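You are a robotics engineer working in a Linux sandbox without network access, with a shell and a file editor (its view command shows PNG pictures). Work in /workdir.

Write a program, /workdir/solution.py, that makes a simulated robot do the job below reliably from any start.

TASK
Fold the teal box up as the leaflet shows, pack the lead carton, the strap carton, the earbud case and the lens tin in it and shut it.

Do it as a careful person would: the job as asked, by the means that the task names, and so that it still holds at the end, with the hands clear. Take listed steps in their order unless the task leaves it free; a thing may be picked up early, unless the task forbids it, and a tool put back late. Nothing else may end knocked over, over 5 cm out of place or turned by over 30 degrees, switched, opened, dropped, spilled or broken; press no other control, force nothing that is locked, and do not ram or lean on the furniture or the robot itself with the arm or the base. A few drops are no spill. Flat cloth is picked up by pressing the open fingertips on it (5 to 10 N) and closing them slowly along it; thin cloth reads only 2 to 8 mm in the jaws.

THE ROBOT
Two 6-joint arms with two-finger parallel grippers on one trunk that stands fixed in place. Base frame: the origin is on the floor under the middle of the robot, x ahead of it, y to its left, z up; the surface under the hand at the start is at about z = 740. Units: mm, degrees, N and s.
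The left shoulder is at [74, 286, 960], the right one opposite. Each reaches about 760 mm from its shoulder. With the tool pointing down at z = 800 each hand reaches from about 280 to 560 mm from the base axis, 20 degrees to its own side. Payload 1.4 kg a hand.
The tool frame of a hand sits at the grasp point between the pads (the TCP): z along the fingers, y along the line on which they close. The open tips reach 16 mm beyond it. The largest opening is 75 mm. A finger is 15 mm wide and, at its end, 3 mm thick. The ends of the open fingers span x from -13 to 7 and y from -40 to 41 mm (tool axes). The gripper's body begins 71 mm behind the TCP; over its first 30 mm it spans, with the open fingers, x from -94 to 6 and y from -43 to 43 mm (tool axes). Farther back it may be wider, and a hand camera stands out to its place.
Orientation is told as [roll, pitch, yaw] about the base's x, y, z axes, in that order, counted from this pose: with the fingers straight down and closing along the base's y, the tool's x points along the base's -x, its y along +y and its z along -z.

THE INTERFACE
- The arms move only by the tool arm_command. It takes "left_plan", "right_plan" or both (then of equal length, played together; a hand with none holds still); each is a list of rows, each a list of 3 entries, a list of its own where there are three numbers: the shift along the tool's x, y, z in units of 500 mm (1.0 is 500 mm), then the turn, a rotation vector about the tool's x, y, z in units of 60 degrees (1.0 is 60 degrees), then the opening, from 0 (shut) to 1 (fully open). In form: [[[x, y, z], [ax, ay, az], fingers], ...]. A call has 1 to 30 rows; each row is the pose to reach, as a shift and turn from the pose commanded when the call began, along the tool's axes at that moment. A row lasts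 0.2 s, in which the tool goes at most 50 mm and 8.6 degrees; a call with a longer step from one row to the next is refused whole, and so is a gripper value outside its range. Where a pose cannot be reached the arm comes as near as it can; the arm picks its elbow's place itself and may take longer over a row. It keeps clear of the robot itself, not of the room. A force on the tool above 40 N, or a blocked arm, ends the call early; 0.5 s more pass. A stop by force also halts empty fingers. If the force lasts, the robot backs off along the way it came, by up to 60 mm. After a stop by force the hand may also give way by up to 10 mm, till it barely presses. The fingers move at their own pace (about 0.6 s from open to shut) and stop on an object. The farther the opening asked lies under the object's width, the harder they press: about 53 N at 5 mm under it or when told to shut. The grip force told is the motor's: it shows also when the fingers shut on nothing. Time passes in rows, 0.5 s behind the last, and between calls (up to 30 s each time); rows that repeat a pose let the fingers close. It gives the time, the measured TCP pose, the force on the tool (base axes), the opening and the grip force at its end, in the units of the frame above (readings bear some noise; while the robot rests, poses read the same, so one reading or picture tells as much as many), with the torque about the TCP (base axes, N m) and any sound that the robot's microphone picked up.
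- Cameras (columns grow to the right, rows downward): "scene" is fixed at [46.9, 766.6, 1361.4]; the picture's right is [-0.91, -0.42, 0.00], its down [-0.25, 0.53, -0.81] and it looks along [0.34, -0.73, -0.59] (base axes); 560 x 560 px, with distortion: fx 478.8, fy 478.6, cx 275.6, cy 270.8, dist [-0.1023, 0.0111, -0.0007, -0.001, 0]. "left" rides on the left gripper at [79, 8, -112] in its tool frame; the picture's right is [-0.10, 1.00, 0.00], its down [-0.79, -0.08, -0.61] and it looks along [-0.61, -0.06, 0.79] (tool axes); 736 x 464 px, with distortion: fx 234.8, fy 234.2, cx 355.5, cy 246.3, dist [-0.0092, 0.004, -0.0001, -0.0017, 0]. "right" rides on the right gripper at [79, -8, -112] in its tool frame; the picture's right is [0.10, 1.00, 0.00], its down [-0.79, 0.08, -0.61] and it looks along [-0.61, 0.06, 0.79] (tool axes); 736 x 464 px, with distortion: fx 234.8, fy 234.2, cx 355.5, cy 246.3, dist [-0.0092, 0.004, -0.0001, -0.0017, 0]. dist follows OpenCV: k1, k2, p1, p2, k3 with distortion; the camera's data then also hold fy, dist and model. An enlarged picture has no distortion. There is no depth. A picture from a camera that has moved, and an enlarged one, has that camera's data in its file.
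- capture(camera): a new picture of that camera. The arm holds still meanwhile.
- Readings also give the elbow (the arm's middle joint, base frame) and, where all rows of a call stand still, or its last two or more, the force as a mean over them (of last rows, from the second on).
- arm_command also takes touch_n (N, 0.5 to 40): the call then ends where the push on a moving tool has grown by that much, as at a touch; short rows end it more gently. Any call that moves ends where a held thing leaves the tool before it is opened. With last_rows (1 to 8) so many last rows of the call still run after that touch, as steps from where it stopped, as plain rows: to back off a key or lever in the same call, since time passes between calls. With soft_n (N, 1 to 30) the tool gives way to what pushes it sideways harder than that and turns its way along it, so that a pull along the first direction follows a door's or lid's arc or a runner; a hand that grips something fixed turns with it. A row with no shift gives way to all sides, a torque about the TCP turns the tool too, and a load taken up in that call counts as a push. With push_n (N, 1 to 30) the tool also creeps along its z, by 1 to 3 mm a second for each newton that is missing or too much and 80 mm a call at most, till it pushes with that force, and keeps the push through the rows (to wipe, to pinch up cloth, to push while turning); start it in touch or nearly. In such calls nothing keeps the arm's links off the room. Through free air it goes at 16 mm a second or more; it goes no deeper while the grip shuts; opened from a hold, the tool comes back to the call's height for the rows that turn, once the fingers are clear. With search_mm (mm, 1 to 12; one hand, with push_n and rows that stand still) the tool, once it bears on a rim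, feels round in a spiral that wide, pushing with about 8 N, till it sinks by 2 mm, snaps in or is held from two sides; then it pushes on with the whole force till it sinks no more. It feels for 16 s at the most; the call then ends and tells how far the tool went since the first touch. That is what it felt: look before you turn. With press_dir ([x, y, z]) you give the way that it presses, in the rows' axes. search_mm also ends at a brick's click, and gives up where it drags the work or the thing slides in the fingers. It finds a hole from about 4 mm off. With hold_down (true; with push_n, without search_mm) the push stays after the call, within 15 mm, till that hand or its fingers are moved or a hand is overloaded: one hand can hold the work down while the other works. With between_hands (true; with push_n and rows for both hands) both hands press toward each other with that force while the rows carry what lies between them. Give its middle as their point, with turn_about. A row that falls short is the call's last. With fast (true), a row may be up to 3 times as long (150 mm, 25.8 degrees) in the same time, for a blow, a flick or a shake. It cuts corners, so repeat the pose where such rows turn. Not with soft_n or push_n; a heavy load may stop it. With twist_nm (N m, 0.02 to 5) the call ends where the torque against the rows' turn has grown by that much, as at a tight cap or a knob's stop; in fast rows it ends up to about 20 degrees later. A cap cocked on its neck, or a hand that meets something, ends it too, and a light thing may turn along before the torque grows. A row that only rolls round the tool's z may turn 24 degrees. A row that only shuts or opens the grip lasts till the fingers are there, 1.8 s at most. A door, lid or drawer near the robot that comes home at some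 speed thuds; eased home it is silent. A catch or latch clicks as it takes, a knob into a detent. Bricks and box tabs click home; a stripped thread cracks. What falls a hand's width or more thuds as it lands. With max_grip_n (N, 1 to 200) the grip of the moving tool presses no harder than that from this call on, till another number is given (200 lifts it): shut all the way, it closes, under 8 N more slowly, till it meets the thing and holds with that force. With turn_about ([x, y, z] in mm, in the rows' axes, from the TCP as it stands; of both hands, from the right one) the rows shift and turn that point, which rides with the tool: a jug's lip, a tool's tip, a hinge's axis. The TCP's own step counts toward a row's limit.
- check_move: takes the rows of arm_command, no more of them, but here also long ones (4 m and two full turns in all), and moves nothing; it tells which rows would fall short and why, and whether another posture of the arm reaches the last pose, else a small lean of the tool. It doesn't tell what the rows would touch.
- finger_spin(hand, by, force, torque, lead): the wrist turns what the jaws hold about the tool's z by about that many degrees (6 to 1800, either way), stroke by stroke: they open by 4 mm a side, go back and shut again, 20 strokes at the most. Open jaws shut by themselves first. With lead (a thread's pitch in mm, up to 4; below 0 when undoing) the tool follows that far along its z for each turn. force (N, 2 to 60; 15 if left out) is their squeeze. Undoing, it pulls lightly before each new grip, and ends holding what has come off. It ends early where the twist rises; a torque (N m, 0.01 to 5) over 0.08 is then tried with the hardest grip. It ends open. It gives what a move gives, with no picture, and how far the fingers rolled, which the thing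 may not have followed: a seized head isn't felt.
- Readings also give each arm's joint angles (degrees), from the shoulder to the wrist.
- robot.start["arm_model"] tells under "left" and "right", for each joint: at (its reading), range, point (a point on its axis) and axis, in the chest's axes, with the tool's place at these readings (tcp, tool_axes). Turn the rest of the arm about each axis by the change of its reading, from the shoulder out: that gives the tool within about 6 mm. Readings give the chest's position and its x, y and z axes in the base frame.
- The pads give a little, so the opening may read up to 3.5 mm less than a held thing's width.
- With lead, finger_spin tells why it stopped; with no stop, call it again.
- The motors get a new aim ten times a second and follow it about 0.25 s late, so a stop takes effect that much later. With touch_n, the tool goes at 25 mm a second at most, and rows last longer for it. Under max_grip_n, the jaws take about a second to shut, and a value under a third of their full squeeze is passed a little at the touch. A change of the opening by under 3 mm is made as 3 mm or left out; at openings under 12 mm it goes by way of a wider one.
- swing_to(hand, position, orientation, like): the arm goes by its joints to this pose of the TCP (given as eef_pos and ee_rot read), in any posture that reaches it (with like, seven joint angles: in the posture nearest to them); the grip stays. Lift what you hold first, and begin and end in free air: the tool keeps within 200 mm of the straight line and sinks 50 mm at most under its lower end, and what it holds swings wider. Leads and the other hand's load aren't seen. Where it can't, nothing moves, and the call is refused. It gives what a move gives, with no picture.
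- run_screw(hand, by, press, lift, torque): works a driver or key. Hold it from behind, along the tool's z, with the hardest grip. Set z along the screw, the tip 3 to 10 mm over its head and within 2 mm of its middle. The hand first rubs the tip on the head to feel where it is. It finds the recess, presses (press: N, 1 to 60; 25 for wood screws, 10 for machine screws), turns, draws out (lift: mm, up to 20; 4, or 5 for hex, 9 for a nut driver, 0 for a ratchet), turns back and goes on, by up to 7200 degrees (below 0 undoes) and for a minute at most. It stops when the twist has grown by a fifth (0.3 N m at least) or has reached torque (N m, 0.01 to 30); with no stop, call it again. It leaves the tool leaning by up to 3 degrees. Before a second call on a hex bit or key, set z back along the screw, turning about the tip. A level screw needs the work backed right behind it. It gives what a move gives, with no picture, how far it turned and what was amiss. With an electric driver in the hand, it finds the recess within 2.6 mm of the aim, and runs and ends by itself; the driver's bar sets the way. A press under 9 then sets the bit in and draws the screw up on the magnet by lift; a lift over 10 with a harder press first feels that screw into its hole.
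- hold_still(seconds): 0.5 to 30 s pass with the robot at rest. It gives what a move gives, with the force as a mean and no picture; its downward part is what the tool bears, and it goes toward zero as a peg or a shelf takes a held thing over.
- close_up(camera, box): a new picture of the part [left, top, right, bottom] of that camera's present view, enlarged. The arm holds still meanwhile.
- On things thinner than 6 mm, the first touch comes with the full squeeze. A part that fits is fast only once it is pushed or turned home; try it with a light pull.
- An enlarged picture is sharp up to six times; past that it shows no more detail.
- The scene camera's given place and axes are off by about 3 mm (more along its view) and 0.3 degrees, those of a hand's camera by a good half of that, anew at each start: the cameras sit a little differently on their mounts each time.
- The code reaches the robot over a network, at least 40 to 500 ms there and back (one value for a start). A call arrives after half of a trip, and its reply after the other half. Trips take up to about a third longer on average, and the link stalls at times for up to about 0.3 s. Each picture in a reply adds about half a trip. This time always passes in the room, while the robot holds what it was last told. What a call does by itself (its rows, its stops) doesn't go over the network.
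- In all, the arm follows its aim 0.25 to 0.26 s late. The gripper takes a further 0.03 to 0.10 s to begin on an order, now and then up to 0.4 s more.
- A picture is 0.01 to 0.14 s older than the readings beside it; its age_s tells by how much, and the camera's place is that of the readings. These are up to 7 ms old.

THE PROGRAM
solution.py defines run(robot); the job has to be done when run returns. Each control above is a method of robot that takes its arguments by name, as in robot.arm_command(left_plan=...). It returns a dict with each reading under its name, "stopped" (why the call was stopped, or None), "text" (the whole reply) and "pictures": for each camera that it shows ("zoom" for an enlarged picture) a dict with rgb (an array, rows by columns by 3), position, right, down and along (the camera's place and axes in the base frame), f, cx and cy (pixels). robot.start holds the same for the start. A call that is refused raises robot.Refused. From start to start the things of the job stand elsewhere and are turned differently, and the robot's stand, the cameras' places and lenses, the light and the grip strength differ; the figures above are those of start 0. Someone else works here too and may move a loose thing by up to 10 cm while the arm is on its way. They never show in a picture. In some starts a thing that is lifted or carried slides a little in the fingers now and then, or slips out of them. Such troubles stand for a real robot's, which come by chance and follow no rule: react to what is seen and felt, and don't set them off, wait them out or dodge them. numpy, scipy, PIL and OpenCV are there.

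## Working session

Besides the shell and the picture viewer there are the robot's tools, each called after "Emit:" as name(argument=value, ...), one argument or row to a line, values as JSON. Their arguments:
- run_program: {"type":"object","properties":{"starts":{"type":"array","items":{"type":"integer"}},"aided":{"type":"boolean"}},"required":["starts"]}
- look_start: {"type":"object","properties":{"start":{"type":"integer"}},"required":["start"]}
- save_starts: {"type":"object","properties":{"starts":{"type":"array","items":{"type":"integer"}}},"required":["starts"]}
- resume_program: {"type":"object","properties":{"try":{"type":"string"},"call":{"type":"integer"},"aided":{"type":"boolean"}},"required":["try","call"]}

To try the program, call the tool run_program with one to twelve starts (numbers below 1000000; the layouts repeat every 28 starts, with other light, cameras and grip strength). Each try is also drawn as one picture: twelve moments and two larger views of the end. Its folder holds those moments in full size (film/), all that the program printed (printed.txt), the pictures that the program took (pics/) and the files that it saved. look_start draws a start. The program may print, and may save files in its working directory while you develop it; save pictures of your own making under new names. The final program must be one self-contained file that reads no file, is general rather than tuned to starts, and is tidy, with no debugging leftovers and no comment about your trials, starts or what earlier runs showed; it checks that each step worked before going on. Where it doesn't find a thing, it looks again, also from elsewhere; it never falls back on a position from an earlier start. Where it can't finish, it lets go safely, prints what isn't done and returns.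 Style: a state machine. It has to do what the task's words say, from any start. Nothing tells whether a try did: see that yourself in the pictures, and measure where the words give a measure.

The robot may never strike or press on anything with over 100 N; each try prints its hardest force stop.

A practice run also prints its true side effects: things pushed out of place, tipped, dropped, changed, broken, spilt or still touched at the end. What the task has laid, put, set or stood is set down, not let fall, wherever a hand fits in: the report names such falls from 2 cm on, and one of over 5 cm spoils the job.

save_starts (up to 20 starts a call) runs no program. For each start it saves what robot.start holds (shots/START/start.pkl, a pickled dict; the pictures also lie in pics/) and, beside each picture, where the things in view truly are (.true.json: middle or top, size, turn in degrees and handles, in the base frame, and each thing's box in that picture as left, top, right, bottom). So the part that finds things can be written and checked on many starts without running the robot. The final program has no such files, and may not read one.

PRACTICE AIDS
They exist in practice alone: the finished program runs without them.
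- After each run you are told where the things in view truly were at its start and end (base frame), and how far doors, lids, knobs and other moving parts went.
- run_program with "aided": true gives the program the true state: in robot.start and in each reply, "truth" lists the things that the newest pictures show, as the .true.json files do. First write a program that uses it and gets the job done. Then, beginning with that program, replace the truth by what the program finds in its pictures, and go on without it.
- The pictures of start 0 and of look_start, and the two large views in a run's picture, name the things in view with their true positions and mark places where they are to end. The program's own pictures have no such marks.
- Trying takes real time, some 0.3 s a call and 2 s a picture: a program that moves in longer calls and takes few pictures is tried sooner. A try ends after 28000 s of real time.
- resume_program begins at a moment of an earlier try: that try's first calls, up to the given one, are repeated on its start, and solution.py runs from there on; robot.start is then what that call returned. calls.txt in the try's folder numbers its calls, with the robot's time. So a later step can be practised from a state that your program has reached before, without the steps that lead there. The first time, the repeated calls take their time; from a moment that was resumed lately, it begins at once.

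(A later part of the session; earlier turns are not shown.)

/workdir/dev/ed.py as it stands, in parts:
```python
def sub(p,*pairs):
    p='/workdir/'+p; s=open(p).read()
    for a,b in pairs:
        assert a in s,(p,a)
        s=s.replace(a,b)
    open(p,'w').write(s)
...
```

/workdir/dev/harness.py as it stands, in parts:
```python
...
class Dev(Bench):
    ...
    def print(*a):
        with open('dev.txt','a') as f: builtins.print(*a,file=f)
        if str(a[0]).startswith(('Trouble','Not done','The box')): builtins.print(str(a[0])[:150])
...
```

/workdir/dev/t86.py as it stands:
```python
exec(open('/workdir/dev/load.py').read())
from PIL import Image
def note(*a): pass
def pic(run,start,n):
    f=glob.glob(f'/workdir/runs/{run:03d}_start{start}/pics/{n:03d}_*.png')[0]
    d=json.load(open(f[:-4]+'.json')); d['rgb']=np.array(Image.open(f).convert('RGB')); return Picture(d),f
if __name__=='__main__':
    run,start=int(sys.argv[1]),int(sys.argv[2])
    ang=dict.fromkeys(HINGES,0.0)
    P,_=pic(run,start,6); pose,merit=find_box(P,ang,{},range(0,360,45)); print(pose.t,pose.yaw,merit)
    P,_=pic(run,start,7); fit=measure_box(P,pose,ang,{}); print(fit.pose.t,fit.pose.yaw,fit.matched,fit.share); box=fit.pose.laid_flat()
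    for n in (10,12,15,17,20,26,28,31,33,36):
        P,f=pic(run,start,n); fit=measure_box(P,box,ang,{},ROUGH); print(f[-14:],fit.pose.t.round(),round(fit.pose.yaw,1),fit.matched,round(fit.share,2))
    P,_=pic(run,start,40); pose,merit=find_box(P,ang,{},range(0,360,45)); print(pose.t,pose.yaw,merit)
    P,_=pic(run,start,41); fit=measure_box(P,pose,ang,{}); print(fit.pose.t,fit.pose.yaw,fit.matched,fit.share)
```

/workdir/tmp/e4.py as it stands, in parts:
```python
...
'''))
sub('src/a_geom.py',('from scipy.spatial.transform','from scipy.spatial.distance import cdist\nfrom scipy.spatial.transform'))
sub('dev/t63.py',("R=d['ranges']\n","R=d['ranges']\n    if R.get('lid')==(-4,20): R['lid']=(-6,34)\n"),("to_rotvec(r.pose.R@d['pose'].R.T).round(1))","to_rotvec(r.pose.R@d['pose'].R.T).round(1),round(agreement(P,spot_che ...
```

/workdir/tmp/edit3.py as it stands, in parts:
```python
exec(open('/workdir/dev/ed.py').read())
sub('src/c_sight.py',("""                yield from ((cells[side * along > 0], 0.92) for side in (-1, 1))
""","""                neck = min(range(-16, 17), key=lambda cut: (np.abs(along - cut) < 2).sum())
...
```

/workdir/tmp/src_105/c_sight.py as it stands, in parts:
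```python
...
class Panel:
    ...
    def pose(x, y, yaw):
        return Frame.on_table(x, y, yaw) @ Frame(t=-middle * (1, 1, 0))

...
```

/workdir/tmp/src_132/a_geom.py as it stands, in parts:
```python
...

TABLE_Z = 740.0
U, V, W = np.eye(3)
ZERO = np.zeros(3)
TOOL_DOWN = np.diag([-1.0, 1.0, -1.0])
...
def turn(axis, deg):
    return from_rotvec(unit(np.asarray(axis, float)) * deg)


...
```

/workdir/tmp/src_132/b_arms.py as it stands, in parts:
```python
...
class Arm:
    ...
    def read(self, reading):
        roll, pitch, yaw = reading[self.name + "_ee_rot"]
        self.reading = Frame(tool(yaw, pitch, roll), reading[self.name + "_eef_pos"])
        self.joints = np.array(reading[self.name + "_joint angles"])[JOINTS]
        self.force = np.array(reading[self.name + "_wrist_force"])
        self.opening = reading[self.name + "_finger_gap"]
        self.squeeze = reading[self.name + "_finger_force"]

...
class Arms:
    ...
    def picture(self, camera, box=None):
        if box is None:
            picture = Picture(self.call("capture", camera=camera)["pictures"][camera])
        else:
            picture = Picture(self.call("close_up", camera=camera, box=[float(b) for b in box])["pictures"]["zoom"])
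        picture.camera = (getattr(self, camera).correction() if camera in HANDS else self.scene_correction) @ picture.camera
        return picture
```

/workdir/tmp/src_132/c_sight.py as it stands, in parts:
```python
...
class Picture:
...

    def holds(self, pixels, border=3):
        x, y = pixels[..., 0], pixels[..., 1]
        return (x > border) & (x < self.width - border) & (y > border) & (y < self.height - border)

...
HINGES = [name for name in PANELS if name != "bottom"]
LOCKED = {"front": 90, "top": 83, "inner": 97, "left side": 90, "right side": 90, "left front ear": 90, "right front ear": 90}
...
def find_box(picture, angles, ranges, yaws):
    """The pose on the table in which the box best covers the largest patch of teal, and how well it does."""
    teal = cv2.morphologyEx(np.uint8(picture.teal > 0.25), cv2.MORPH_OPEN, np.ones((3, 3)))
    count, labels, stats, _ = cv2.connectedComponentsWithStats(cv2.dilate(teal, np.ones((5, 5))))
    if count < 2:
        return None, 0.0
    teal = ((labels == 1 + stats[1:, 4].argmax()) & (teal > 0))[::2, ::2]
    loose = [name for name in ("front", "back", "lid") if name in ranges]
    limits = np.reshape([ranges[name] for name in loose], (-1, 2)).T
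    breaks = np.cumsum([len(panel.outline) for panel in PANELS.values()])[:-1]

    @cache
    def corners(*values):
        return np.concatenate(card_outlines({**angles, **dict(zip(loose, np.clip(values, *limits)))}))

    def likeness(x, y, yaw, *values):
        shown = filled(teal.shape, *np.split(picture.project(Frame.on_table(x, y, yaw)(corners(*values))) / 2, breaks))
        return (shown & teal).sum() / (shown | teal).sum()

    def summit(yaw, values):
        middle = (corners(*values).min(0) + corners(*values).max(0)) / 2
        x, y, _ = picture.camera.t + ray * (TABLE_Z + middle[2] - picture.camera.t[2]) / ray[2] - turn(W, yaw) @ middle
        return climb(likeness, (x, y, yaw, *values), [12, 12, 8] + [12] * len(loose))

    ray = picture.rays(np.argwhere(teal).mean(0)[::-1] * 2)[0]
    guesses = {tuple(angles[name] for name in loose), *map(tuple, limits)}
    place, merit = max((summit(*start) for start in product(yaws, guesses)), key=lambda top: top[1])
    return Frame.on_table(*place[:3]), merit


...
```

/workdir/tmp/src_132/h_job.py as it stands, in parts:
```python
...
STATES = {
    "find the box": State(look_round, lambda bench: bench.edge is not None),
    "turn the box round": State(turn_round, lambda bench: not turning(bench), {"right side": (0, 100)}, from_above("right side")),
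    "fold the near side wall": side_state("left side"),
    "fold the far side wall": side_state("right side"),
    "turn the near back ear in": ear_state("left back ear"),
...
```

```bash
cd /workdir && python3 - <<'E'
exec(open('/workdir/dev/ed.py').read())
sub('src/c_sight.py',
('''    """The pose on the table in which the box best covers the largest patch of teal, and how well it does."""
''','''    """The pose in which the box best covers the largest patch of teal before the robot, and how well it does."""
'''),
('''    count, labels, stats, _ = cv2.connectedComponentsWithStats(cv2.dilate(teal, np.ones((5, 5))))
    if count < 2:
        return None, 0.0
    teal = ((labels == 1 + stats[1:, 4].argmax()) & (teal > 0))[::2, ::2]
''','''    _, labels, stats, middles = cv2.connectedComponentsWithStats(cv2.dilate(teal, np.ones((5, 5))))
    areas = stats[:, 4] * (np.linalg.norm(picture.on_level(middles, TABLE_Z) - WORKPLACE, axis=1) < 450)
    if not areas[1:].any():
        return None, 0.0
    teal = ((labels == 1 + areas[1:].argmax()) & (teal > 0))[::2, ::2]
'''),
('''        x, y, _ = picture.camera.t + ray * (TABLE_Z + middle[2] - picture.camera.t[2]) / ray[2] - turn(W, yaw) @ middle
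''','''        x, y, _ = picture.on_level(centre, TABLE_Z + middle[2])[0] - turn(W, yaw) @ middle
'''),
('''    ray = picture.rays(np.argwhere(teal).mean(0)[::-1] * 2)[0]
''','''    centre = np.argwhere(teal).mean(0)[::-1] * 2
'''),
('''    def holds(self, pixels, border=3):
''','''    def on_level(self, pixels, height):
        rays = self.rays(pixels)
        return self.camera.t + rays * (height - self.camera.t[2]) / np.minimum(rays[:, 2:], -1e-3)

    def holds(self, pixels, border=3):
'''))
sub('src/a_geom.py',('''TABLE_Z = 740.0
''','''TABLE_Z = 740.0
WORKPLACE = (350, 80, TABLE_Z)      # the middle of what both hands reach
'''))
E
cat > dev/t141.py <<'E'
__name__='x'; exec(open('/workdir/dev/t86.py').read())
import re
shutA={**dict.fromkeys(HINGES,90.0),**LOCKED,'back':87.7,'lid':94.9,'flap':85}
R=STATES['shut the lid'].ranges
for s in range(119,131):
    fs=sorted(glob.glob(f'runs/132_start{s}/pics/*_scene.png'),key=lambda f:int(f.split('/')[-1].split('_')[0]))
    n0=int(fs[0].split('/')[-1].split('_')[0]); n=int(fs[-1].split('/')[-1].split('_')[0])
    P,_=pic(132,s,n0); pose,m=find_box(P,dict.fromkeys(HINGES,0.0),{},range(0,360,45))
    c=pose(V*62)
    print(s,'start',pose.t.round(),round(pose.yaw),round(m,2),'dist',round(np.linalg.norm(c-WORKPLACE)),end=' | ')
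    P,_=pic(132,s,n); pose,m=find_box(P,shutA,R,(0,-35,35))
    print('end',None if pose is None else (pose.t.round(),round(pose.yaw)),round(m,2))
E
python3 dev/t141.py; cat tmp/d1.txt tmp/d2.txt | grep -vc " ok"
```

```text
119 start [500. 191. 740.] -169 0.98 dist 169 | end (array([430., -40., 740.]), 1) 0.92
120 start [492. 243. 740.] 3 0.95 dist 264 | end (array([422., -29., 740.]), 4) 0.89
121 start [459.  19. 740.] 14 0.97 dist 94 | end (array([413., -42., 740.]), 1) 0.9
122 start [529. 104. 740.] 16 0.97 dist 183 | end (array([447., -54., 740.]), -2) 0.88
123 start [514. 213. 740.] -18 0.98 dist 265 | end (array([422., -54., 740.]), 3) 0.9
124 start [438. 147. 740.] -14 0.98 dist 163 | end (array([434., -58., 740.]), 0) 0.92
125 start [410. 214. 740.] -3 0.92 dist 206 | end (array([422., -56., 740.]), -3) 0.89
126 start [555. 132. 740.] 29 0.98 dist 205 | end (array([438., -36., 740.]), 3) 0.93
127 start [512. 234. 740.] -13 0.95 dist 277 | end (array([442., -22., 740.]), 3) 0.87
128 start [392. 219. 740.] 12 0.96 dist 201 | end (array([412., -24., 740.]), 1) 0.91
129 start [457. 151. 740.] 32 0.94 dist 144 | end (array([388.,  62., 740.]), 47) 0.1
130 start [457. 108. 740.] 170 0.96 dist 102 | end (array([431., -64., 740.]), 1) 0.89
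0
```

```bash
cd /workdir && sed -i 's/^WORKPLACE = .*/WORKPLACE = (450, 100, TABLE_Z)     # the middle of what the hands reach/' src/a_geom.py && sed -n 1,330p src/e_folds.py
```

```text
# -------------------------------------------------------------------- folds

NEAR = -U               # the box's side that faces the robot while it is folded

STANDS = 76.0           # angle from which a side wall or an ear counts as folded
WING_IN = 82.0          # the same for a wing
EAR = (-80, 120)        # the angles at which an ear may be found

# Where the box stands for each step (x, y, turn), for a table's edge at each x of EDGES.
EDGES = (210, 300, 350)
STANCES = {
    "left side": ((390, 160, 30), (469, 160, 30), (507, 160, 40)),
    "right side": ((380, 160, 30), (385, 160, 30), (444, 160, 40)),
    "back ears": ((375, 130, -5), (378, 130, -5), (408, 135, -3)),
    "left front ear": ((376, 25, -15), (380, 25, -15), (400, 10, -16)),
    "right front ear": ((380, 14, -7), (380, 14, -7), (398, -20, -10)),
    "front": ((380, 14, -7), (380, 14, -7), (402, 10, -7)),
    "lid": ((420, -40, 0),) * 3,
    "left wing": ((502, -58, 13),) * 3,
    "right wing": ((440, -30, 32),) * 3,
}
BLANK_STANCES = list(STANCES)[:6]       # in these the front wall still lies on the table
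BLANK = np.concatenate(card_outlines(dict.fromkeys(HINGES, 0.0)))


def stance(bench, name):
    return Frame.on_table(*(np.interp(bench.edge, EDGES, values) for values in zip(*STANCES[name])))


def short_of_leaflet(bench, pose):
    """The pose, drawn towards the robot till the flat blank keeps off the back of the table."""
    limit = max(595, bench.edge + 355, bench.box(BLANK)[:, 0].max())
    return Frame(t=-U * max(pose(BLANK)[:, 0].max() - limit, 0)) @ pose


def set_up(bench, name):
    """Make room, and bring the box to where a step needs it, by a side wall that stands."""
    goal = stance(bench, name)

    def way(option):
        grip = side_grip(*option)
        held, off = grip.at(), grip.at(back=55)
        return [off, held, *bench.on_the_way(held, goal)[::-1], bench.on_the_way(off, goal)[-1]]

    def side_grip(wall, lean, side):
        return Grip(bench, wall, PANELS[wall].hinge + PANELS[wall].outward * 36, PANELS[wall].outward, V * side, lean)

    clear_way(bench)
    for slack in (1.0, 1.0, 1.4, 1.8):      # the scene's camera and the hand's may differ by more than the least slack
        distance, angle = apart(bench.box, goal)
        if distance < 13 * slack and angle < 4 * slack:
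            return
        walls = [wall for wall in ("left side", "right side") if bench.angles[wall] > STANDS - 6]
        grip = side_grip(*bench.choose(bench.left, way, product(walls, (10, 20, 0, 30), (1, -1))))
        grasp(bench, bench.left, grip)
        bench.carry(bench.left, goal)
        let_go(bench, bench.left, grip, {})
        bench.locate()
    raise Trouble("the box does not come to its place")


def pointing_at(spot, leans, distance):
    """Views of a spot on the box, the best first."""
    return [drawn_back(At(spot, leaning(side, lean), 0.0), distance) for side in (NEAR, V, -NEAR, -V) for lean in leans]


def from_above(name):
    spot = PANELS[name].hinge
    return pointing_at(vec(np.sign(spot[0]) * 85, spot[1], 30), (5, 0, 15, 25, -10), 130)


class Grip:
    """A hold on a panel by its two faces, given as it would be on the flat blank."""

    def __init__(self, bench, name, spot, come_from, camera_side, lean):
        self.bench, self.name = bench, name
        z = -come_from * cos(lean) - camera_side * sin(lean)
        x = camera_side * cos(lean) - come_from * sin(lean)
        self.frame = Frame(np.array([x, np.cross(z, x), z]).T, vec(*spot[:2], CARD / 2))

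    def at(self, angles={}, gap=0.0, push=ZERO, back=0.0):
        """The way point for these angles of the hinges, drawn back along the fingers."""
        frame = self.bench.panel(self.name, **angles) @ self.frame
        return At(frame(-W * back), frame.R, gap, push)

    def ready(self, angles={}, back=0.0):
        """The way point for open fingers about the panel as it stands, with the hand turned as for these angles."""
        return drawn_back(self.at(angles, 44.0)._replace(tip=self.at().tip), back)


class Flap:
    """A panel that lies on the table, with the place on its free edge where a hand takes it."""

    def __init__(self, hinges, edge, camera_side):
        self.hinges, self.name, self.camera_side = hinges, list(hinges)[-1], camera_side   # hinges: shares of a bend
        root = PANELS[list(hinges)[0]]
        self.edge, self.out, self.axis = vec(*edge[:2], 0), root.outward, root.axis
        self.length = (self.edge - root.hinge) @ self.out

    def bent(self, angle):
        return {name: angle * share for name, share in self.hinges.items()}

    def angle(self, bench):
        return sum(bench.angles[name] for name in self.hinges)

    def edge_at(self, bench, angle):
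        return bench.panel(self.name, **self.bent(angle))(self.edge)

    def measure(self, bench, arm, low, high):
        others = self.angle(bench) - bench.angles[self.name]
        bench.look(arm, {self.name: (low - others, high - others)})
        bench.angles.update(self.bent(self.angle(bench)))


def pinch_up(bench, arm, flap, steepest):
    """Raise a flap's edge: one fingertip holds the card down, the other takes the edge up."""
    length, out = flap.length, flap.out
    wide = min(OPEN, length + 23)

    def outer(roll, gap, height=0.0, force=0.0, share=1.0):
        at = finger(flap.edge + out * 7 + W * (height + 6 * sin(lean)),
                    turn(flap.axis, roll) @ leaning(flap.camera_side, lean), out, gap, -W * force)
        return at._replace(lever=at.lever * share)

    def inner(roll, force, gap=length - 8, share=1.0):
        tip = flap.edge - out * (span - 7) + W * (CARD + 6 * sin(lean) + 3 * sin(max(roll, 0)))
        at = finger(tip, turn(flap.axis, roll) @ leaning(flap.camera_side, lean), -out, span, -W * force)
        return at._replace(gap=gap, lever=at.lever * share)

    span = length + 16
    for top, lean in product(range(steepest, 19, -4), (0, 6, 12, 18, 24)):
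        if arm.reaches(bench.box, [outer(-3, wide, 60), outer(-6, wide, force=9), inner(-2, 23), inner(top, 23)]):
            break
    else:
        raise Trouble(f"the {arm.name} hand cannot reach the edge of the {flap.name}")
    bench.travel(arm, outer(-3, wide, 60))
    bench.look(arm)
    bench.move(arm, outer(-3, wide, 9))
    bench.arms.settle(arm)
    bench.bear_down(arm, outer(-3, wide, share=0), 9)
    bench.move(arm, outer(-3, length + 7, force=9, share=0), outer(-6, length + 7, force=9),
               outer(-6, span, force=9), outer(-2, span, force=9, share=0))
    force = bench.bear_down(arm, inner(-2, 0, span, 0.7), 23)
    bench.move(arm, *[inner(-2, force, share=0.7)] * 4, inner(0, force), inner(5, force), spin=2, max_grip_n=9)
    note("squeeze", top, lean, arm.opening - length, arm.squeeze, arm.force)
    span = arm.opening
    if span > length - 4:
        bench.move(arm, inner(7, force), inner(top, force), spin=2, max_grip_n=15)
        note("rolled", arm.opening - length, arm.squeeze, arm.force)
        bench.wait()
        bench.move(arm, inner(top * KEPT, force), spin=4)
    bench.move(arm, At(gap=wide, push=-W * 8), At(push=ZERO), max_grip_n=200)
    bench.move(arm, At(bench.tip(arm) + out * 8 + W * 25), outer(0, wide, 70))
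    bench.angles.update(flap.bent(top * KEPT))
    flap.measure(bench, arm, 0, 50)


def take(bench, arm, flap, tilt, lean):
    """Close the fingers on a raised flap while rising with it, till it lies between the pads."""
    start = flap.angle(bench) - 1
    R = turn(flap.axis, -tilt) @ leaning(flap.camera_side, lean)
    down = turn(flap.axis, -tilt) @ -W
    bite = min((flap.edge_at(bench, start)[2] - 6 * sin(abs(lean)) * cos(tilt) - 0.5) / cos(tilt), 14)
    wide = min(OPEN, flap.length * cos(start + tilt) + 16)

    def at(angle, gap, force=np.interp(start + tilt, (15, 45), (13, 4)), shift=ZERO):
        tip = flap.edge_at(bench, angle) + down * bite + shift
        return finger(tip, R, flap.out, gap, -W * force)._replace(lever=ZERO)

    bench.travel(arm, at(start, wide, 0, flap.out * 6 + W * 60))
    bench.look(arm)
    bench.move(arm, at(start, wide, 0, flap.out * 6 + W * 12))
    bench.arms.settle(arm)
    way, angle = [at(start, wide, 2, flap.out * 6), at(start, wide - 10)], start
    for gap in np.arange(wide - 14, 12, -3.5):
        way.append(at(angle, gap))
        angle = max(start, np.degrees(np.arctan2(bite, gap) + np.arcsin(CARD / np.hypot(bite, gap))) - tilt)
    way += [at(min(angle + 5, 90 - tilt), 0.0)] * 3 + [at(90 - tilt, 0.0, 4)]
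    bench.misses[flap.name] += 1
    bench.move(arm, *way, speed=4)
    if arm.opening > CARD + 2:      # the fingers have stopped on the card while it was still aslant
        bench.move(arm, At(gap=arm.opening + 3), At(), *[At(gap=0.0)] * 4)
    note("taken", bite, arm.opening, arm.squeeze, arm.force)
    bench.check_grip(arm)
    bench.misses[flap.name] = 0
    bench.angles.update(flap.bent(90 - tilt))
    return Grip(bench, flap.name, flap.edge - flap.out * bite, flap.out, flap.camera_side, lean)


def grasp(bench, arm, grip, angles={}, back=55.0):
    """Come at a standing panel along the fingers, and close them on it."""
    bench.travel(arm, grip.ready(angles, back))
    bench.look(arm)
    close_on(bench, arm, grip, angles)


def close_on(bench, arm, grip, angles):
    bench.move(arm, grip.ready(angles, 42), grip.ready(angles))
    bench.arms.settle(arm)
    bench.move(arm, *[grip.ready(angles)._replace(gap=0.0)] * 3, grip.at(angles), speed=8)
    bench.check_grip(arm)


def let_go(bench, arm, grip, angles, back=55.0, gap=30.0):
    """Follow the card as it springs back to these angles, open, and draw back."""
    bench.angles.update(angles)
    bench.move(arm, grip.at(), grip.at(gap=gap), grip.at(gap=gap), spin=5, speed=8)
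    bench.move(arm, grip.at(gap=gap, back=back))


def get_hold_of(bench, arm, flap):
    """Raise a flap's edge till a finger can get under it, and higher if that has just failed."""
    if bench.misses[flap.name] and flap.angle(bench) < 20:
        pinch_up(bench, arm, flap, 36)
    for steepest in (36, 36, 28, 32, 28, 36):
        if flap.angle(bench) < 13:
            pinch_up(bench, arm, flap, steepest)
    if flap.angle(bench) < 10:
        raise Trouble(f"the edge of the {flap.name} does not come up")


def lay_over(bench, arm, grip, flap, hand_top, goal):
    """Fold a gripped wall inwards as far as the hand turns, then on with one finger, and come back."""
    name = flap.name
    radius = (grip.frame.t - PANELS[name].hinge) @ flap.out

    def force(angle):
        down = min(24, 6.0 * angle / (radius * (max(-cos(angle), 0) + 0.25 * sin(angle))))
        return -(W + 0.22 * flap.out) * down

    def tight(angle, share):
        return grip.at({name: angle}, push=force(angle) * share)

    def loose(angle):
        back = turn(flap.axis, angle) @ -W
        return finger(grip.at({name: angle}).tip + back * CARD / 2, grip.at({name: hand_top}).R, back, 14, force(angle))

    first = bench.angles[name]
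    bench.move(arm, *[tight(a, np.interp(a, (first, 110), (0.3, 1))) for a in np.linspace(first, hand_top, 6)[1:]], spin=4)
    bench.move(arm, *[loose(a) for a in np.linspace(hand_top + 4, goal, 5)], loose(goal), speed=3)
    bench.wait()
    bench.move(arm, *[loose(a) for a in np.linspace(goal, hand_top, 4)[1:]], *[tight(hand_top, 0.7)] * 2, speed=4)
    bench.move(arm, *[tight(a, np.interp(a, (90, hand_top), (0.1, 0.7))) for a in np.linspace(hand_top, 90, 4)[1:]], spin=5)


def side_flap(name, camera_side):
    wall = PANELS[name]
    return Flap({name: 1.0}, wall.hinge + wall.outward * wall.length + camera_side * 25, camera_side)


def ears_of(side):
    return [name for name in HINGES if PANELS[name].parent == side]


def take_options(flap, tilt, lean):
    """Way points that stand for those of taking a flap."""
    R = turn(flap.axis, -tilt) @ leaning(flap.camera_side, lean)
    return [At(flap.edge - flap.out * 25, R, push=-W * 13), At(flap.edge - flap.out * 25 + W * 70, R)]


def turning(bench):
    """The poses through which the blank goes, anticlockwise, till its lid points to the left."""
    yaws = np.linspace(bench.box.yaw % 360, 348, 9)[1:] if abs(bench.box.yaw) > 60 else ()
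    return [short_of_leaflet(bench, Frame.on_table(max(400, bench.edge + 150), 170, yaw)) for yaw in yaws]


def turn_round(bench):
    """Turn a blank whose lid points to the right, by the side wall that faces the robot."""
    arm, flap, poses = bench.left, side_flap("right side", -V), turning(bench)

    def way(option):
        held = Grip(bench, flap.name, flap.edge - flap.out * 10, flap.out, -V, option[1]).at({flap.name: 98})
        return take_options(flap, *option) + [bench.on_the_way(held, pose)[-1] for pose in poses]

    clear_way(bench)
    get_hold_of(bench, arm, flap)
    grip = take(bench, arm, flap, *bench.choose(arm, way, product((15, 8, 0), (0, -8, -16, 8))))
    bench.angles[flap.name] = 98
    bench.move(arm, grip.at(push=ZERO))
    for pose in poses:
        bench.carry(arm, pose)
    let_go(bench, arm, grip, {}, gap=44.0)
    bench.angles[flap.name] *= KEPT


def fold_side(bench, name):
    """Stand a side wall up."""
    arm, flap, goal = bench.left, side_flap(name, V), stance(bench, name)

    def way(option):
        hand_top, tilt, lean = option
        grip = Grip(bench, name, flap.edge - flap.out * 10, flap.out, V, lean)
        return [bench.on_the_way(grip.at({name: hand_top}), goal)[-1], *take_options(flap, tilt, lean)]

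    if name == "right side" or flap.angle(bench) > STANDS - 6:
        set_up(bench, name)
    else:
        clear_way(bench)
        edge = np.clip(bench.box(flap.edge), (max(300, bench.edge + 30), 60, 0), (370, 205, TABLE_Z))
        bench.slide(short_of_leaflet(bench, Frame(bench.box.R, edge - bench.box.R @ flap.edge)).t)
    get_hold_of(bench, arm, flap)
    hand_top, tilt, lean = bench.choose(arm, way, product((135, 130, 125, 120), (15, 8, 0), (0, 8, 16, 24)))
    note("side", hand_top, tilt, lean)
    if flap.angle(bench) > 62:
        grip = Grip(bench, name, flap.edge - flap.out * 10, flap.out, V, lean)
        grasp(bench, arm, grip, {name: max(flap.angle(bench), 80)})
        bench.angles[name] = max(flap.angle(bench), 80)
    else:
        grip = take(bench, arm, flap, tilt, lean)
    if max(vec(*apart(bench.box, goal)) / (15, 5)) > 1:
        bench.carry(arm, goal)
    farthest = 155
    for last_round in (False, False, True):
        lay_over(bench, arm, grip, flap, hand_top, farthest)
        let_go(bench, arm, grip, {name: 88, **dict.fromkeys(ears_of(name), -20)})
        bench.look(arm, {name: (60, 104), **dict.fromkeys(ears_of(name), (-60, 10))})
        if last_round or bench.angles[name] > 84.5:
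            return
        farthest += min(90 - bench.angles[name], 11)
        close_on(bench, arm, grip, {})


def twist_plan(bench, arm, name, spot, come_from, goal, leans):
    """The grip with which the hand turns a standing panel farthest towards the goal, and its first and last angle."""
    angle, outward = bench.angles[name], PANELS[name].outward
    plans = []
    for spare, lean, ahead, camera_side in product((SPARE, STRETCHED), leans, (0, 15, 28), (outward, -outward)):
        grip = Grip(bench, name, spot, come_from, camera_side, lean)
```

```bash
cd /workdir && sed -n 331,640p src/e_folds.py
```

```text
        first = last = angle + np.clip(goal - angle, -ahead, ahead)
        if arm.reaches(bench.box, [grip.ready({name: first}, 50), grip.ready({name: first}), grip.at({name: first})], spare):
            for further in np.linspace(first, goal, int(abs(goal - first) / 8) + 2)[1:]:
                if not arm.reaches(bench.box, [grip.at({name: further})], spare):
                    break
                last = further
            if last == goal:
                return grip, first, last
            plans.append((grip, first, last))
    if not plans:
        raise Trouble(f"the {arm.name} hand cannot reach the {name}")
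    return min(plans, key=lambda plan: abs(goal - plan[2]))


def twist(bench, arm, grip, first, last):
    """Turn a gripped panel on its crease, let the crease set, and let the panel go."""
    name, rest = grip.name, max(last * KEPT, first)
    note(name, first, last, np.degrees(np.arcsin(grip.frame.R[:, 2] @ PANELS[name].outward)))
    bench.move(arm, *[grip.at({name: angle}) for angle in np.linspace(first, last, 12)], grip.at({name: last}))
    bench.wait()
    note("twisted", arm.opening, (arm.joints - arm.aim)[-1])
    bench.check_grip(arm)
    bench.move(arm, *[grip.at({name: angle}) for angle in np.linspace(last, rest, 6)])
    let_go(bench, arm, grip, {name: rest}, back=50)


def fold_ear(bench, name):
    """Turn an ear inwards; the other hand holds the box."""
    ear, end = PANELS[name], name.split()[1]
    side = PANELS[ear.parent]
    arm, holder, held = (bench.right, bench.left, V * 200) if end == "front" else (bench.left, bench.right, vec(15, -160, 0))
    leans = (0, 10, -10, 20) if ear.parent == "left side" else (10, 16, 0, 22)     # keeps the finger's back off the wall
    set_up(bench, name if end == "front" else "back ears")
    bench.examine({name: EAR}, from_above(name))
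    bench.hold(holder, held, 12)
    for _ in range(2):
        if bench.angles[name] < STANDS + 4:
            spot = side.hinge + side.outward * 28 + ear.outward * 113
            grip, first, last = twist_plan(bench, arm, name, spot, side.outward, 152, leans)
            grasp(bench, arm, grip, {name: first}, back=50)
            twist(bench, arm, grip, first, last)


ROLL_OVER = Flap({"top": 0.2, "inner": 0.8}, vec(0, -187.5), NEAR)


def hold_by_back(bench):
    """Have the left hand hold the box down, well away from the front wall; returns the force told."""
    if bench.angles["back"] > 15:
        return bench.press_on(bench.left, At(vec(0, 50, CARD + 2), turn(U, -15) @ leaning(NEAR, 12), 0.0), 20)
    return bench.hold(bench.left, V * 110, 20, leans=(30, 35, 25, 20))


def raise_front(bench):
    """Fold the front wall up by the edge of its roll-over."""
    arm, holder, flap = bench.right, bench.left, ROLL_OVER

    def hinges(front, slope):
        return {"front": front, **flap.bent(slope - front)}

    def way(option):
        top, lean = option
        return take_options(flap, 15, lean) + [
            Grip(bench, "inner", flap.edge - flap.out * 12, flap.out, NEAR, lean).at(hinges(90, top))]

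    def at(front, slope, push, down):
        point = grip.at(hinges(front, slope), push=V * push - W * down)
        return point._replace(lever=bench.panel("front", front=front)(PANELS["top"].hinge) - point.tip)

    set_up(bench, "front")
    get_hold_of(bench, arm, Flap(flap.hinges, flap.edge + NEAR * 22, NEAR))     # the finger's back passes between the ears
    force = hold_by_back(bench)
    top, lean = bench.choose(arm, way, product((110, 105, 100, 95), (0, 8, 16, 24)))
    note("front", top, lean)
    grip = take(bench, arm, flap, 15, lean)
    up = [at(a, np.interp(a, (0, 45), (75, top)), np.interp(a, (0, 35), (0, 6)), 4) for a in range(9, 91, 9)]
    bench.against(arm, up, holder, force, speed=4, spin=3)
    bench.wait(5)
    down = [at(a, top - (90 - a) * 0.6, np.interp(a, (53, 90), (0, 4)), 2) for a in (80, 70, 60, 53)]
    bench.against(arm, down, holder, force, speed=5, spin=4)
    let_go(bench, arm, grip, hinges(53, top - 22))
    bench.angles.update(front=43, top=8, inner=33)


# front wall, its top, inner wall, the finger's distance from the crease, the hand's tilt, its opening, its push
ROLL = ((62, 6, 40, 38, 20, 56, 1.5), (75, 8, 50, 38, 20, 56, 3), (83, 11, 62, 38, 20, 56, 3), (88, 15, 75, 38, 20, 56, 4),
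        (90, 15, 95, 38, 15, 52, 5), (90, 15, 110, 39, 8, 46, 6), (90, 18, 125, 41, 0, 40, 6))


def roll_over(bench, arm, along):
    """Push the inner wall over the ears and down, with the front wall between the open fingers."""
    def rolling(front, top, inner, radius, tilt, gap, push, off=0.0):
        frame = bench.panel("inner", front=front, top=top, inner=inner)
        return finger(frame(along + V * (-136.3 - radius) - W * (off + 1.5)), turn(U, tilt) @ leaning(NEAR, -10),
                      V, gap, frame.R[:, 2] * push)

    now = [bench.angles["front"], *ROLL_OVER.bent(ROLL_OVER.angle(bench)).values()]
    bench.travel(arm, rolling(*now, 60, 20, 56, 0, 15))
    bench.look(arm)
    bench.move(arm, rolling(*now, 38, 20, 56, 0, 12))
    bench.arms.settle(arm)
    bench.move(arm, rolling(*now, 38, 20, 56, 0), *[rolling(*np.maximum(now, stop[:3]), *stop[3:]) for stop in ROLL],
               speed=5, spin=3)


def astride_wall(height, gap, push=0.0, v=-73.4):
    """The way point for the fingers on both sides of the double wall; at its lowest the gripper's body bears on it."""
    R = leaning(NEAR, np.interp(height, (26, 90), (-25, -15)))
    return At(NEAR * 65 + vec(0, v, height), R, gap, -W * push, R @ vec(-85, 0, -87) * (height < 20))


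def come_astride(bench):
    bench.travel(bench.right, astride_wall(90, 32.0))
    bench.look(bench.right)
    bench.move(bench.right, astride_wall(26, 32.0), speed=10)


def press_home(bench):
    """Press the double wall all the way down, with the fingers off it, and come away."""
    bench.move(bench.right, At(gap=17.0), At(), astride_wall(15, 17.0, 24), speed=3)
    bench.wait(3)
    bench.move(bench.right, astride_wall(22, 17.0), At(gap=26.0), At(), astride_wall(90, 26.0))
    bench.pinches = 0


def can_press_front(bench):
    return bench.right.reaches(bench.box, [astride_wall(90, 0.0), astride_wall(26, 0.0), astride_wall(15, 0.0, 24)], STRETCHED)


def press_front(bench):
    """Each hold on the locked wall works it up a little; this undoes that."""
    come_astride(bench)
    press_home(bench)


def lock_front(bench):
    """Roll the inner wall in, and press the double wall down till its tabs click home."""
    arm = bench.right
    set_up(bench, "front")
    hold_by_back(bench)
    if bench.angles["front"] < UPRIGHT:
        bench.arms.clicks = 0
        roll_over(bench, arm, NEAR * 65)
        bench.angles.update(front=55, top=20, inner=80)
        bench.move(arm, astride_wall(26, 30.0, 5, v=-66), speed=4)
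    else:
        come_astride(bench)
    bench.move(arm, *[astride_wall(26, 0.0)] * 5, speed=4)
    note("pinched", arm.opening, bench.arms.clicks)
    if not 5 < arm.opening < 14:
        raise Trouble("the inner wall has not come in over the ears")
    bench.wait(3)
    bench.move(arm, *[At(gap=13.0)] * 3)
    for push in (14, 20, 24, 27, 27, 27):
        if bench.arms.clicks < 2:
            bench.move(arm, *[astride_wall(15, 13.0, push)] * 4, speed=3)
            bench.move(arm, *[At(gap=0.0)] * 5, *[At(gap=13.0)] * 5)
            note("press", push, arm.tip_in(bench.box).t, arm.force, arm.opening, bench.arms.clicks)
    press_home(bench)
    if bench.arms.clicks:
        bench.angles.update(LOCKED)


def on_front(gap=0.0, lean=15, along=0.0):
    """The way point for a hold on the locked front wall."""
    return At(vec(along, -73.4, 26), leaning(NEAR, lean), gap, ZERO)


def take_front(bench, arm, at):
    bench.pinches += 1
    bench.travel(arm, drawn_back(at._replace(gap=40.0), 70))
    bench.look(arm)
    bench.move(arm, drawn_back(at._replace(gap=40.0), 45), at._replace(gap=40.0))
    bench.arms.settle(arm)
    bench.move(arm, *[at] * 4)
    bench.check_grip(arm, 9.0)


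def leave_front(bench, arm, at):
    bench.move(arm, at, at._replace(gap=40.0), At(), At(), drawn_back(at._replace(gap=40.0), 70))


def present(bench, name):
    """Have the right hand hold the box by its front wall, where a step needs it."""
    arm = bench.right
    clear_way(bench)
    if bench.pinches > 4 and can_press_front(bench):
        press_front(bench)
    take_front(bench, arm, on_front())
    bench.carry(arm, stance(bench, name))
    bench.move(arm, At(push=-W * 10))
    bench.check_grip(arm, 9.0)


def hands_off(bench):
    bench.park(bench.left)
    leave_front(bench, bench.right, on_front())


def stand_tray(bench):
    """Have the box stand where it is packed and shut, with the hands free."""
    distance, angle = apart(bench.box, stance(bench, "lid"))
    if distance > 22 or angle > 7 or (bench.pinches and not can_press_front(bench)):
        present(bench, "lid")
        hands_off(bench)
        bench.locate()
    if bench.pinches:
        press_front(bench)
        bench.park(bench.right)


def crease_back(bench):
    """Tip the tray over the back wall's crease, so that the lid comes off the table."""
    arm, hinge = bench.left, PANELS["back"].hinge

    def tipped(at, angle, push=0.0):
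        frame = Frame.about(hinge, turn(U, -angle)) @ Frame(at.R, at.tip)
        return At(frame.t, frame.R, at.gap, -W * push, hinge - frame.t)

    def way(option):
        at = on_front(0.0, *option)
        return drawn_back(at, 70), at, tipped(at, 40), tipped(at, 80)

    set_up(bench, "front")
    at = on_front(0.0, *bench.choose(arm, way, product((15, 20, 25, 10), (-20, -40))))
    take_front(bench, arm, at)
    bench.move(arm, *[tipped(at, a, 1 + a * 0.11) for a in range(8, 81, 8)], speed=12, spin=4)
    bench.wait()
    bench.move(arm, *[tipped(at, a, max(0, (a - 45) / 4)) for a in range(70, -1, -10)], speed=14, spin=5)
    leave_front(bench, arm, at)
    bench.angles["back"] = 33


def behind_lid(bench, back, lid, distance, slope, push=0.0, off=0.0):
    """The way point for the shut fingertips on the lid's outside, that far from its crease."""
    frame = bench.panel("lid", back=back, lid=lid)
    return At(frame(vec(0, 129.7 + distance, -3 - off)), turn(U, slope - 90) @ leaning(NEAR, 30), 0.0, frame.R[:, 2] * push)


def go_behind_lid(bench, distance):
    """Bring the left hand's fingertips close behind the lid."""
    arm, near = bench.left, behind_lid(bench, bench.angles["back"], bench.angles["lid"], distance, 21, off=16)
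    away = drawn_back(near, 165 - distance / 2)
    bench.travel(arm, bench.drawn_in(arm, away._replace(tip=away.tip + V * 20)), 210)
    bench.move(arm, drawn_back(near, 60), near)


def raise_back(bench):
    """Stand the back wall up by the lid, and let its crease set."""
    arm = bench.left
    present(bench, "lid")
    go_behind_lid(bench, 120)
    back, lid = bench.angles["back"], bench.angles["lid"]
    way = [(back, lid, 120, 21, 0), (50, 5, 110, 22, 1), (70, 15, 80, 25, 2), (80, 21, 60, 28, 3), (90, 26, 48, 30, 3.5)]
    bench.move(arm, *[behind_lid(bench, *stop) for stop in way], speed=10)
    bench.wait()
    way = [(70, 20, 70, 25, 1), (50, 15, 100, 22, 0), (35, 8, 120, 21, 0)]
    bench.move(arm, *[behind_lid(bench, *stop) for stop in way], speed=14)
    bench.move(arm, drawn_back(behind_lid(bench, *way[-1]), 100))
    bench.angles.update(back=44, lid=10)
    bench.back_set = True
    bench.rise(arm, 250)
    hands_off(bench)


def off_lid_edge(bench, grip, angles, gap):
    """The way point in front of a grip on the lid's edge, as far from it as the arm reaches."""
    def way(option):
        return [grip.at(angles, gap, back=option[0])._replace(tip=grip.at(angles, back=option[0]).tip + NEAR * option[1])]

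    return way(bench.choose(bench.left, way, product((110, 95, 80, 65, 50), (0, 20, -20))))[0]


def take_lid_edge(bench, grip, angles):
    """Close the left hand on a panel that hangs on the lid."""
    arm = bench.left
    bench.arms.swing(bench.box, {arm: off_lid_edge(bench, grip, angles, 44.0)})
    close_on(bench, arm, grip, angles)


def fold_wing(bench, name):
    """Turn a wing in, so far that it will slip inside the side wall; the hand leans so as not to jam on the lid."""
    arm = bench.left
    present(bench, name)
    for _ in range(2):
        if bench.angles[name] < WING_IN:
            grip, first, last = twist_plan(bench, arm, name, PANELS[name].outward * 122 + V * 238, V, 152, (-15, -8, 0))
            take_lid_edge(bench, grip, {name: first})
            twist(bench, arm, grip, first, last)
            bench.move(arm, off_lid_edge(bench, grip, {}, 30.0))
    hands_off(bench)


def fold_flap(bench):
    """Crease the lid's flap so far only that it will still press on the inner wall."""
    arm, grip, names = bench.left, Grip(bench, "flap", vec(0, 300), V, NEAR, 20), ("back", "lid", "flap")
    present(bench, "lid")
    take_lid_edge(bench, grip, {})
    first, last, rest = vec(*[bench.angles[name] for name in names]), vec(22, 3, 104), vec(34, 9, 57)
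    bench.move(arm, *[grip.at(dict(zip(names, stop))) for stop in np.linspace(first, last, 7)[1:]], speed=15)
    bench.wait(5)
    bench.move(arm, *[grip.at(dict(zip(names, stop))) for stop in np.linspace(last, rest, 4)[1:]])
    let_go(bench, arm, grip, dict(zip(names, rest)), back=40, gap=36.0)
    bench.move(arm, At(bench.tip(arm) + vec(-30, 70, 30), turn(U, -45) @ grip.at().R))
    hands_off(bench)
```

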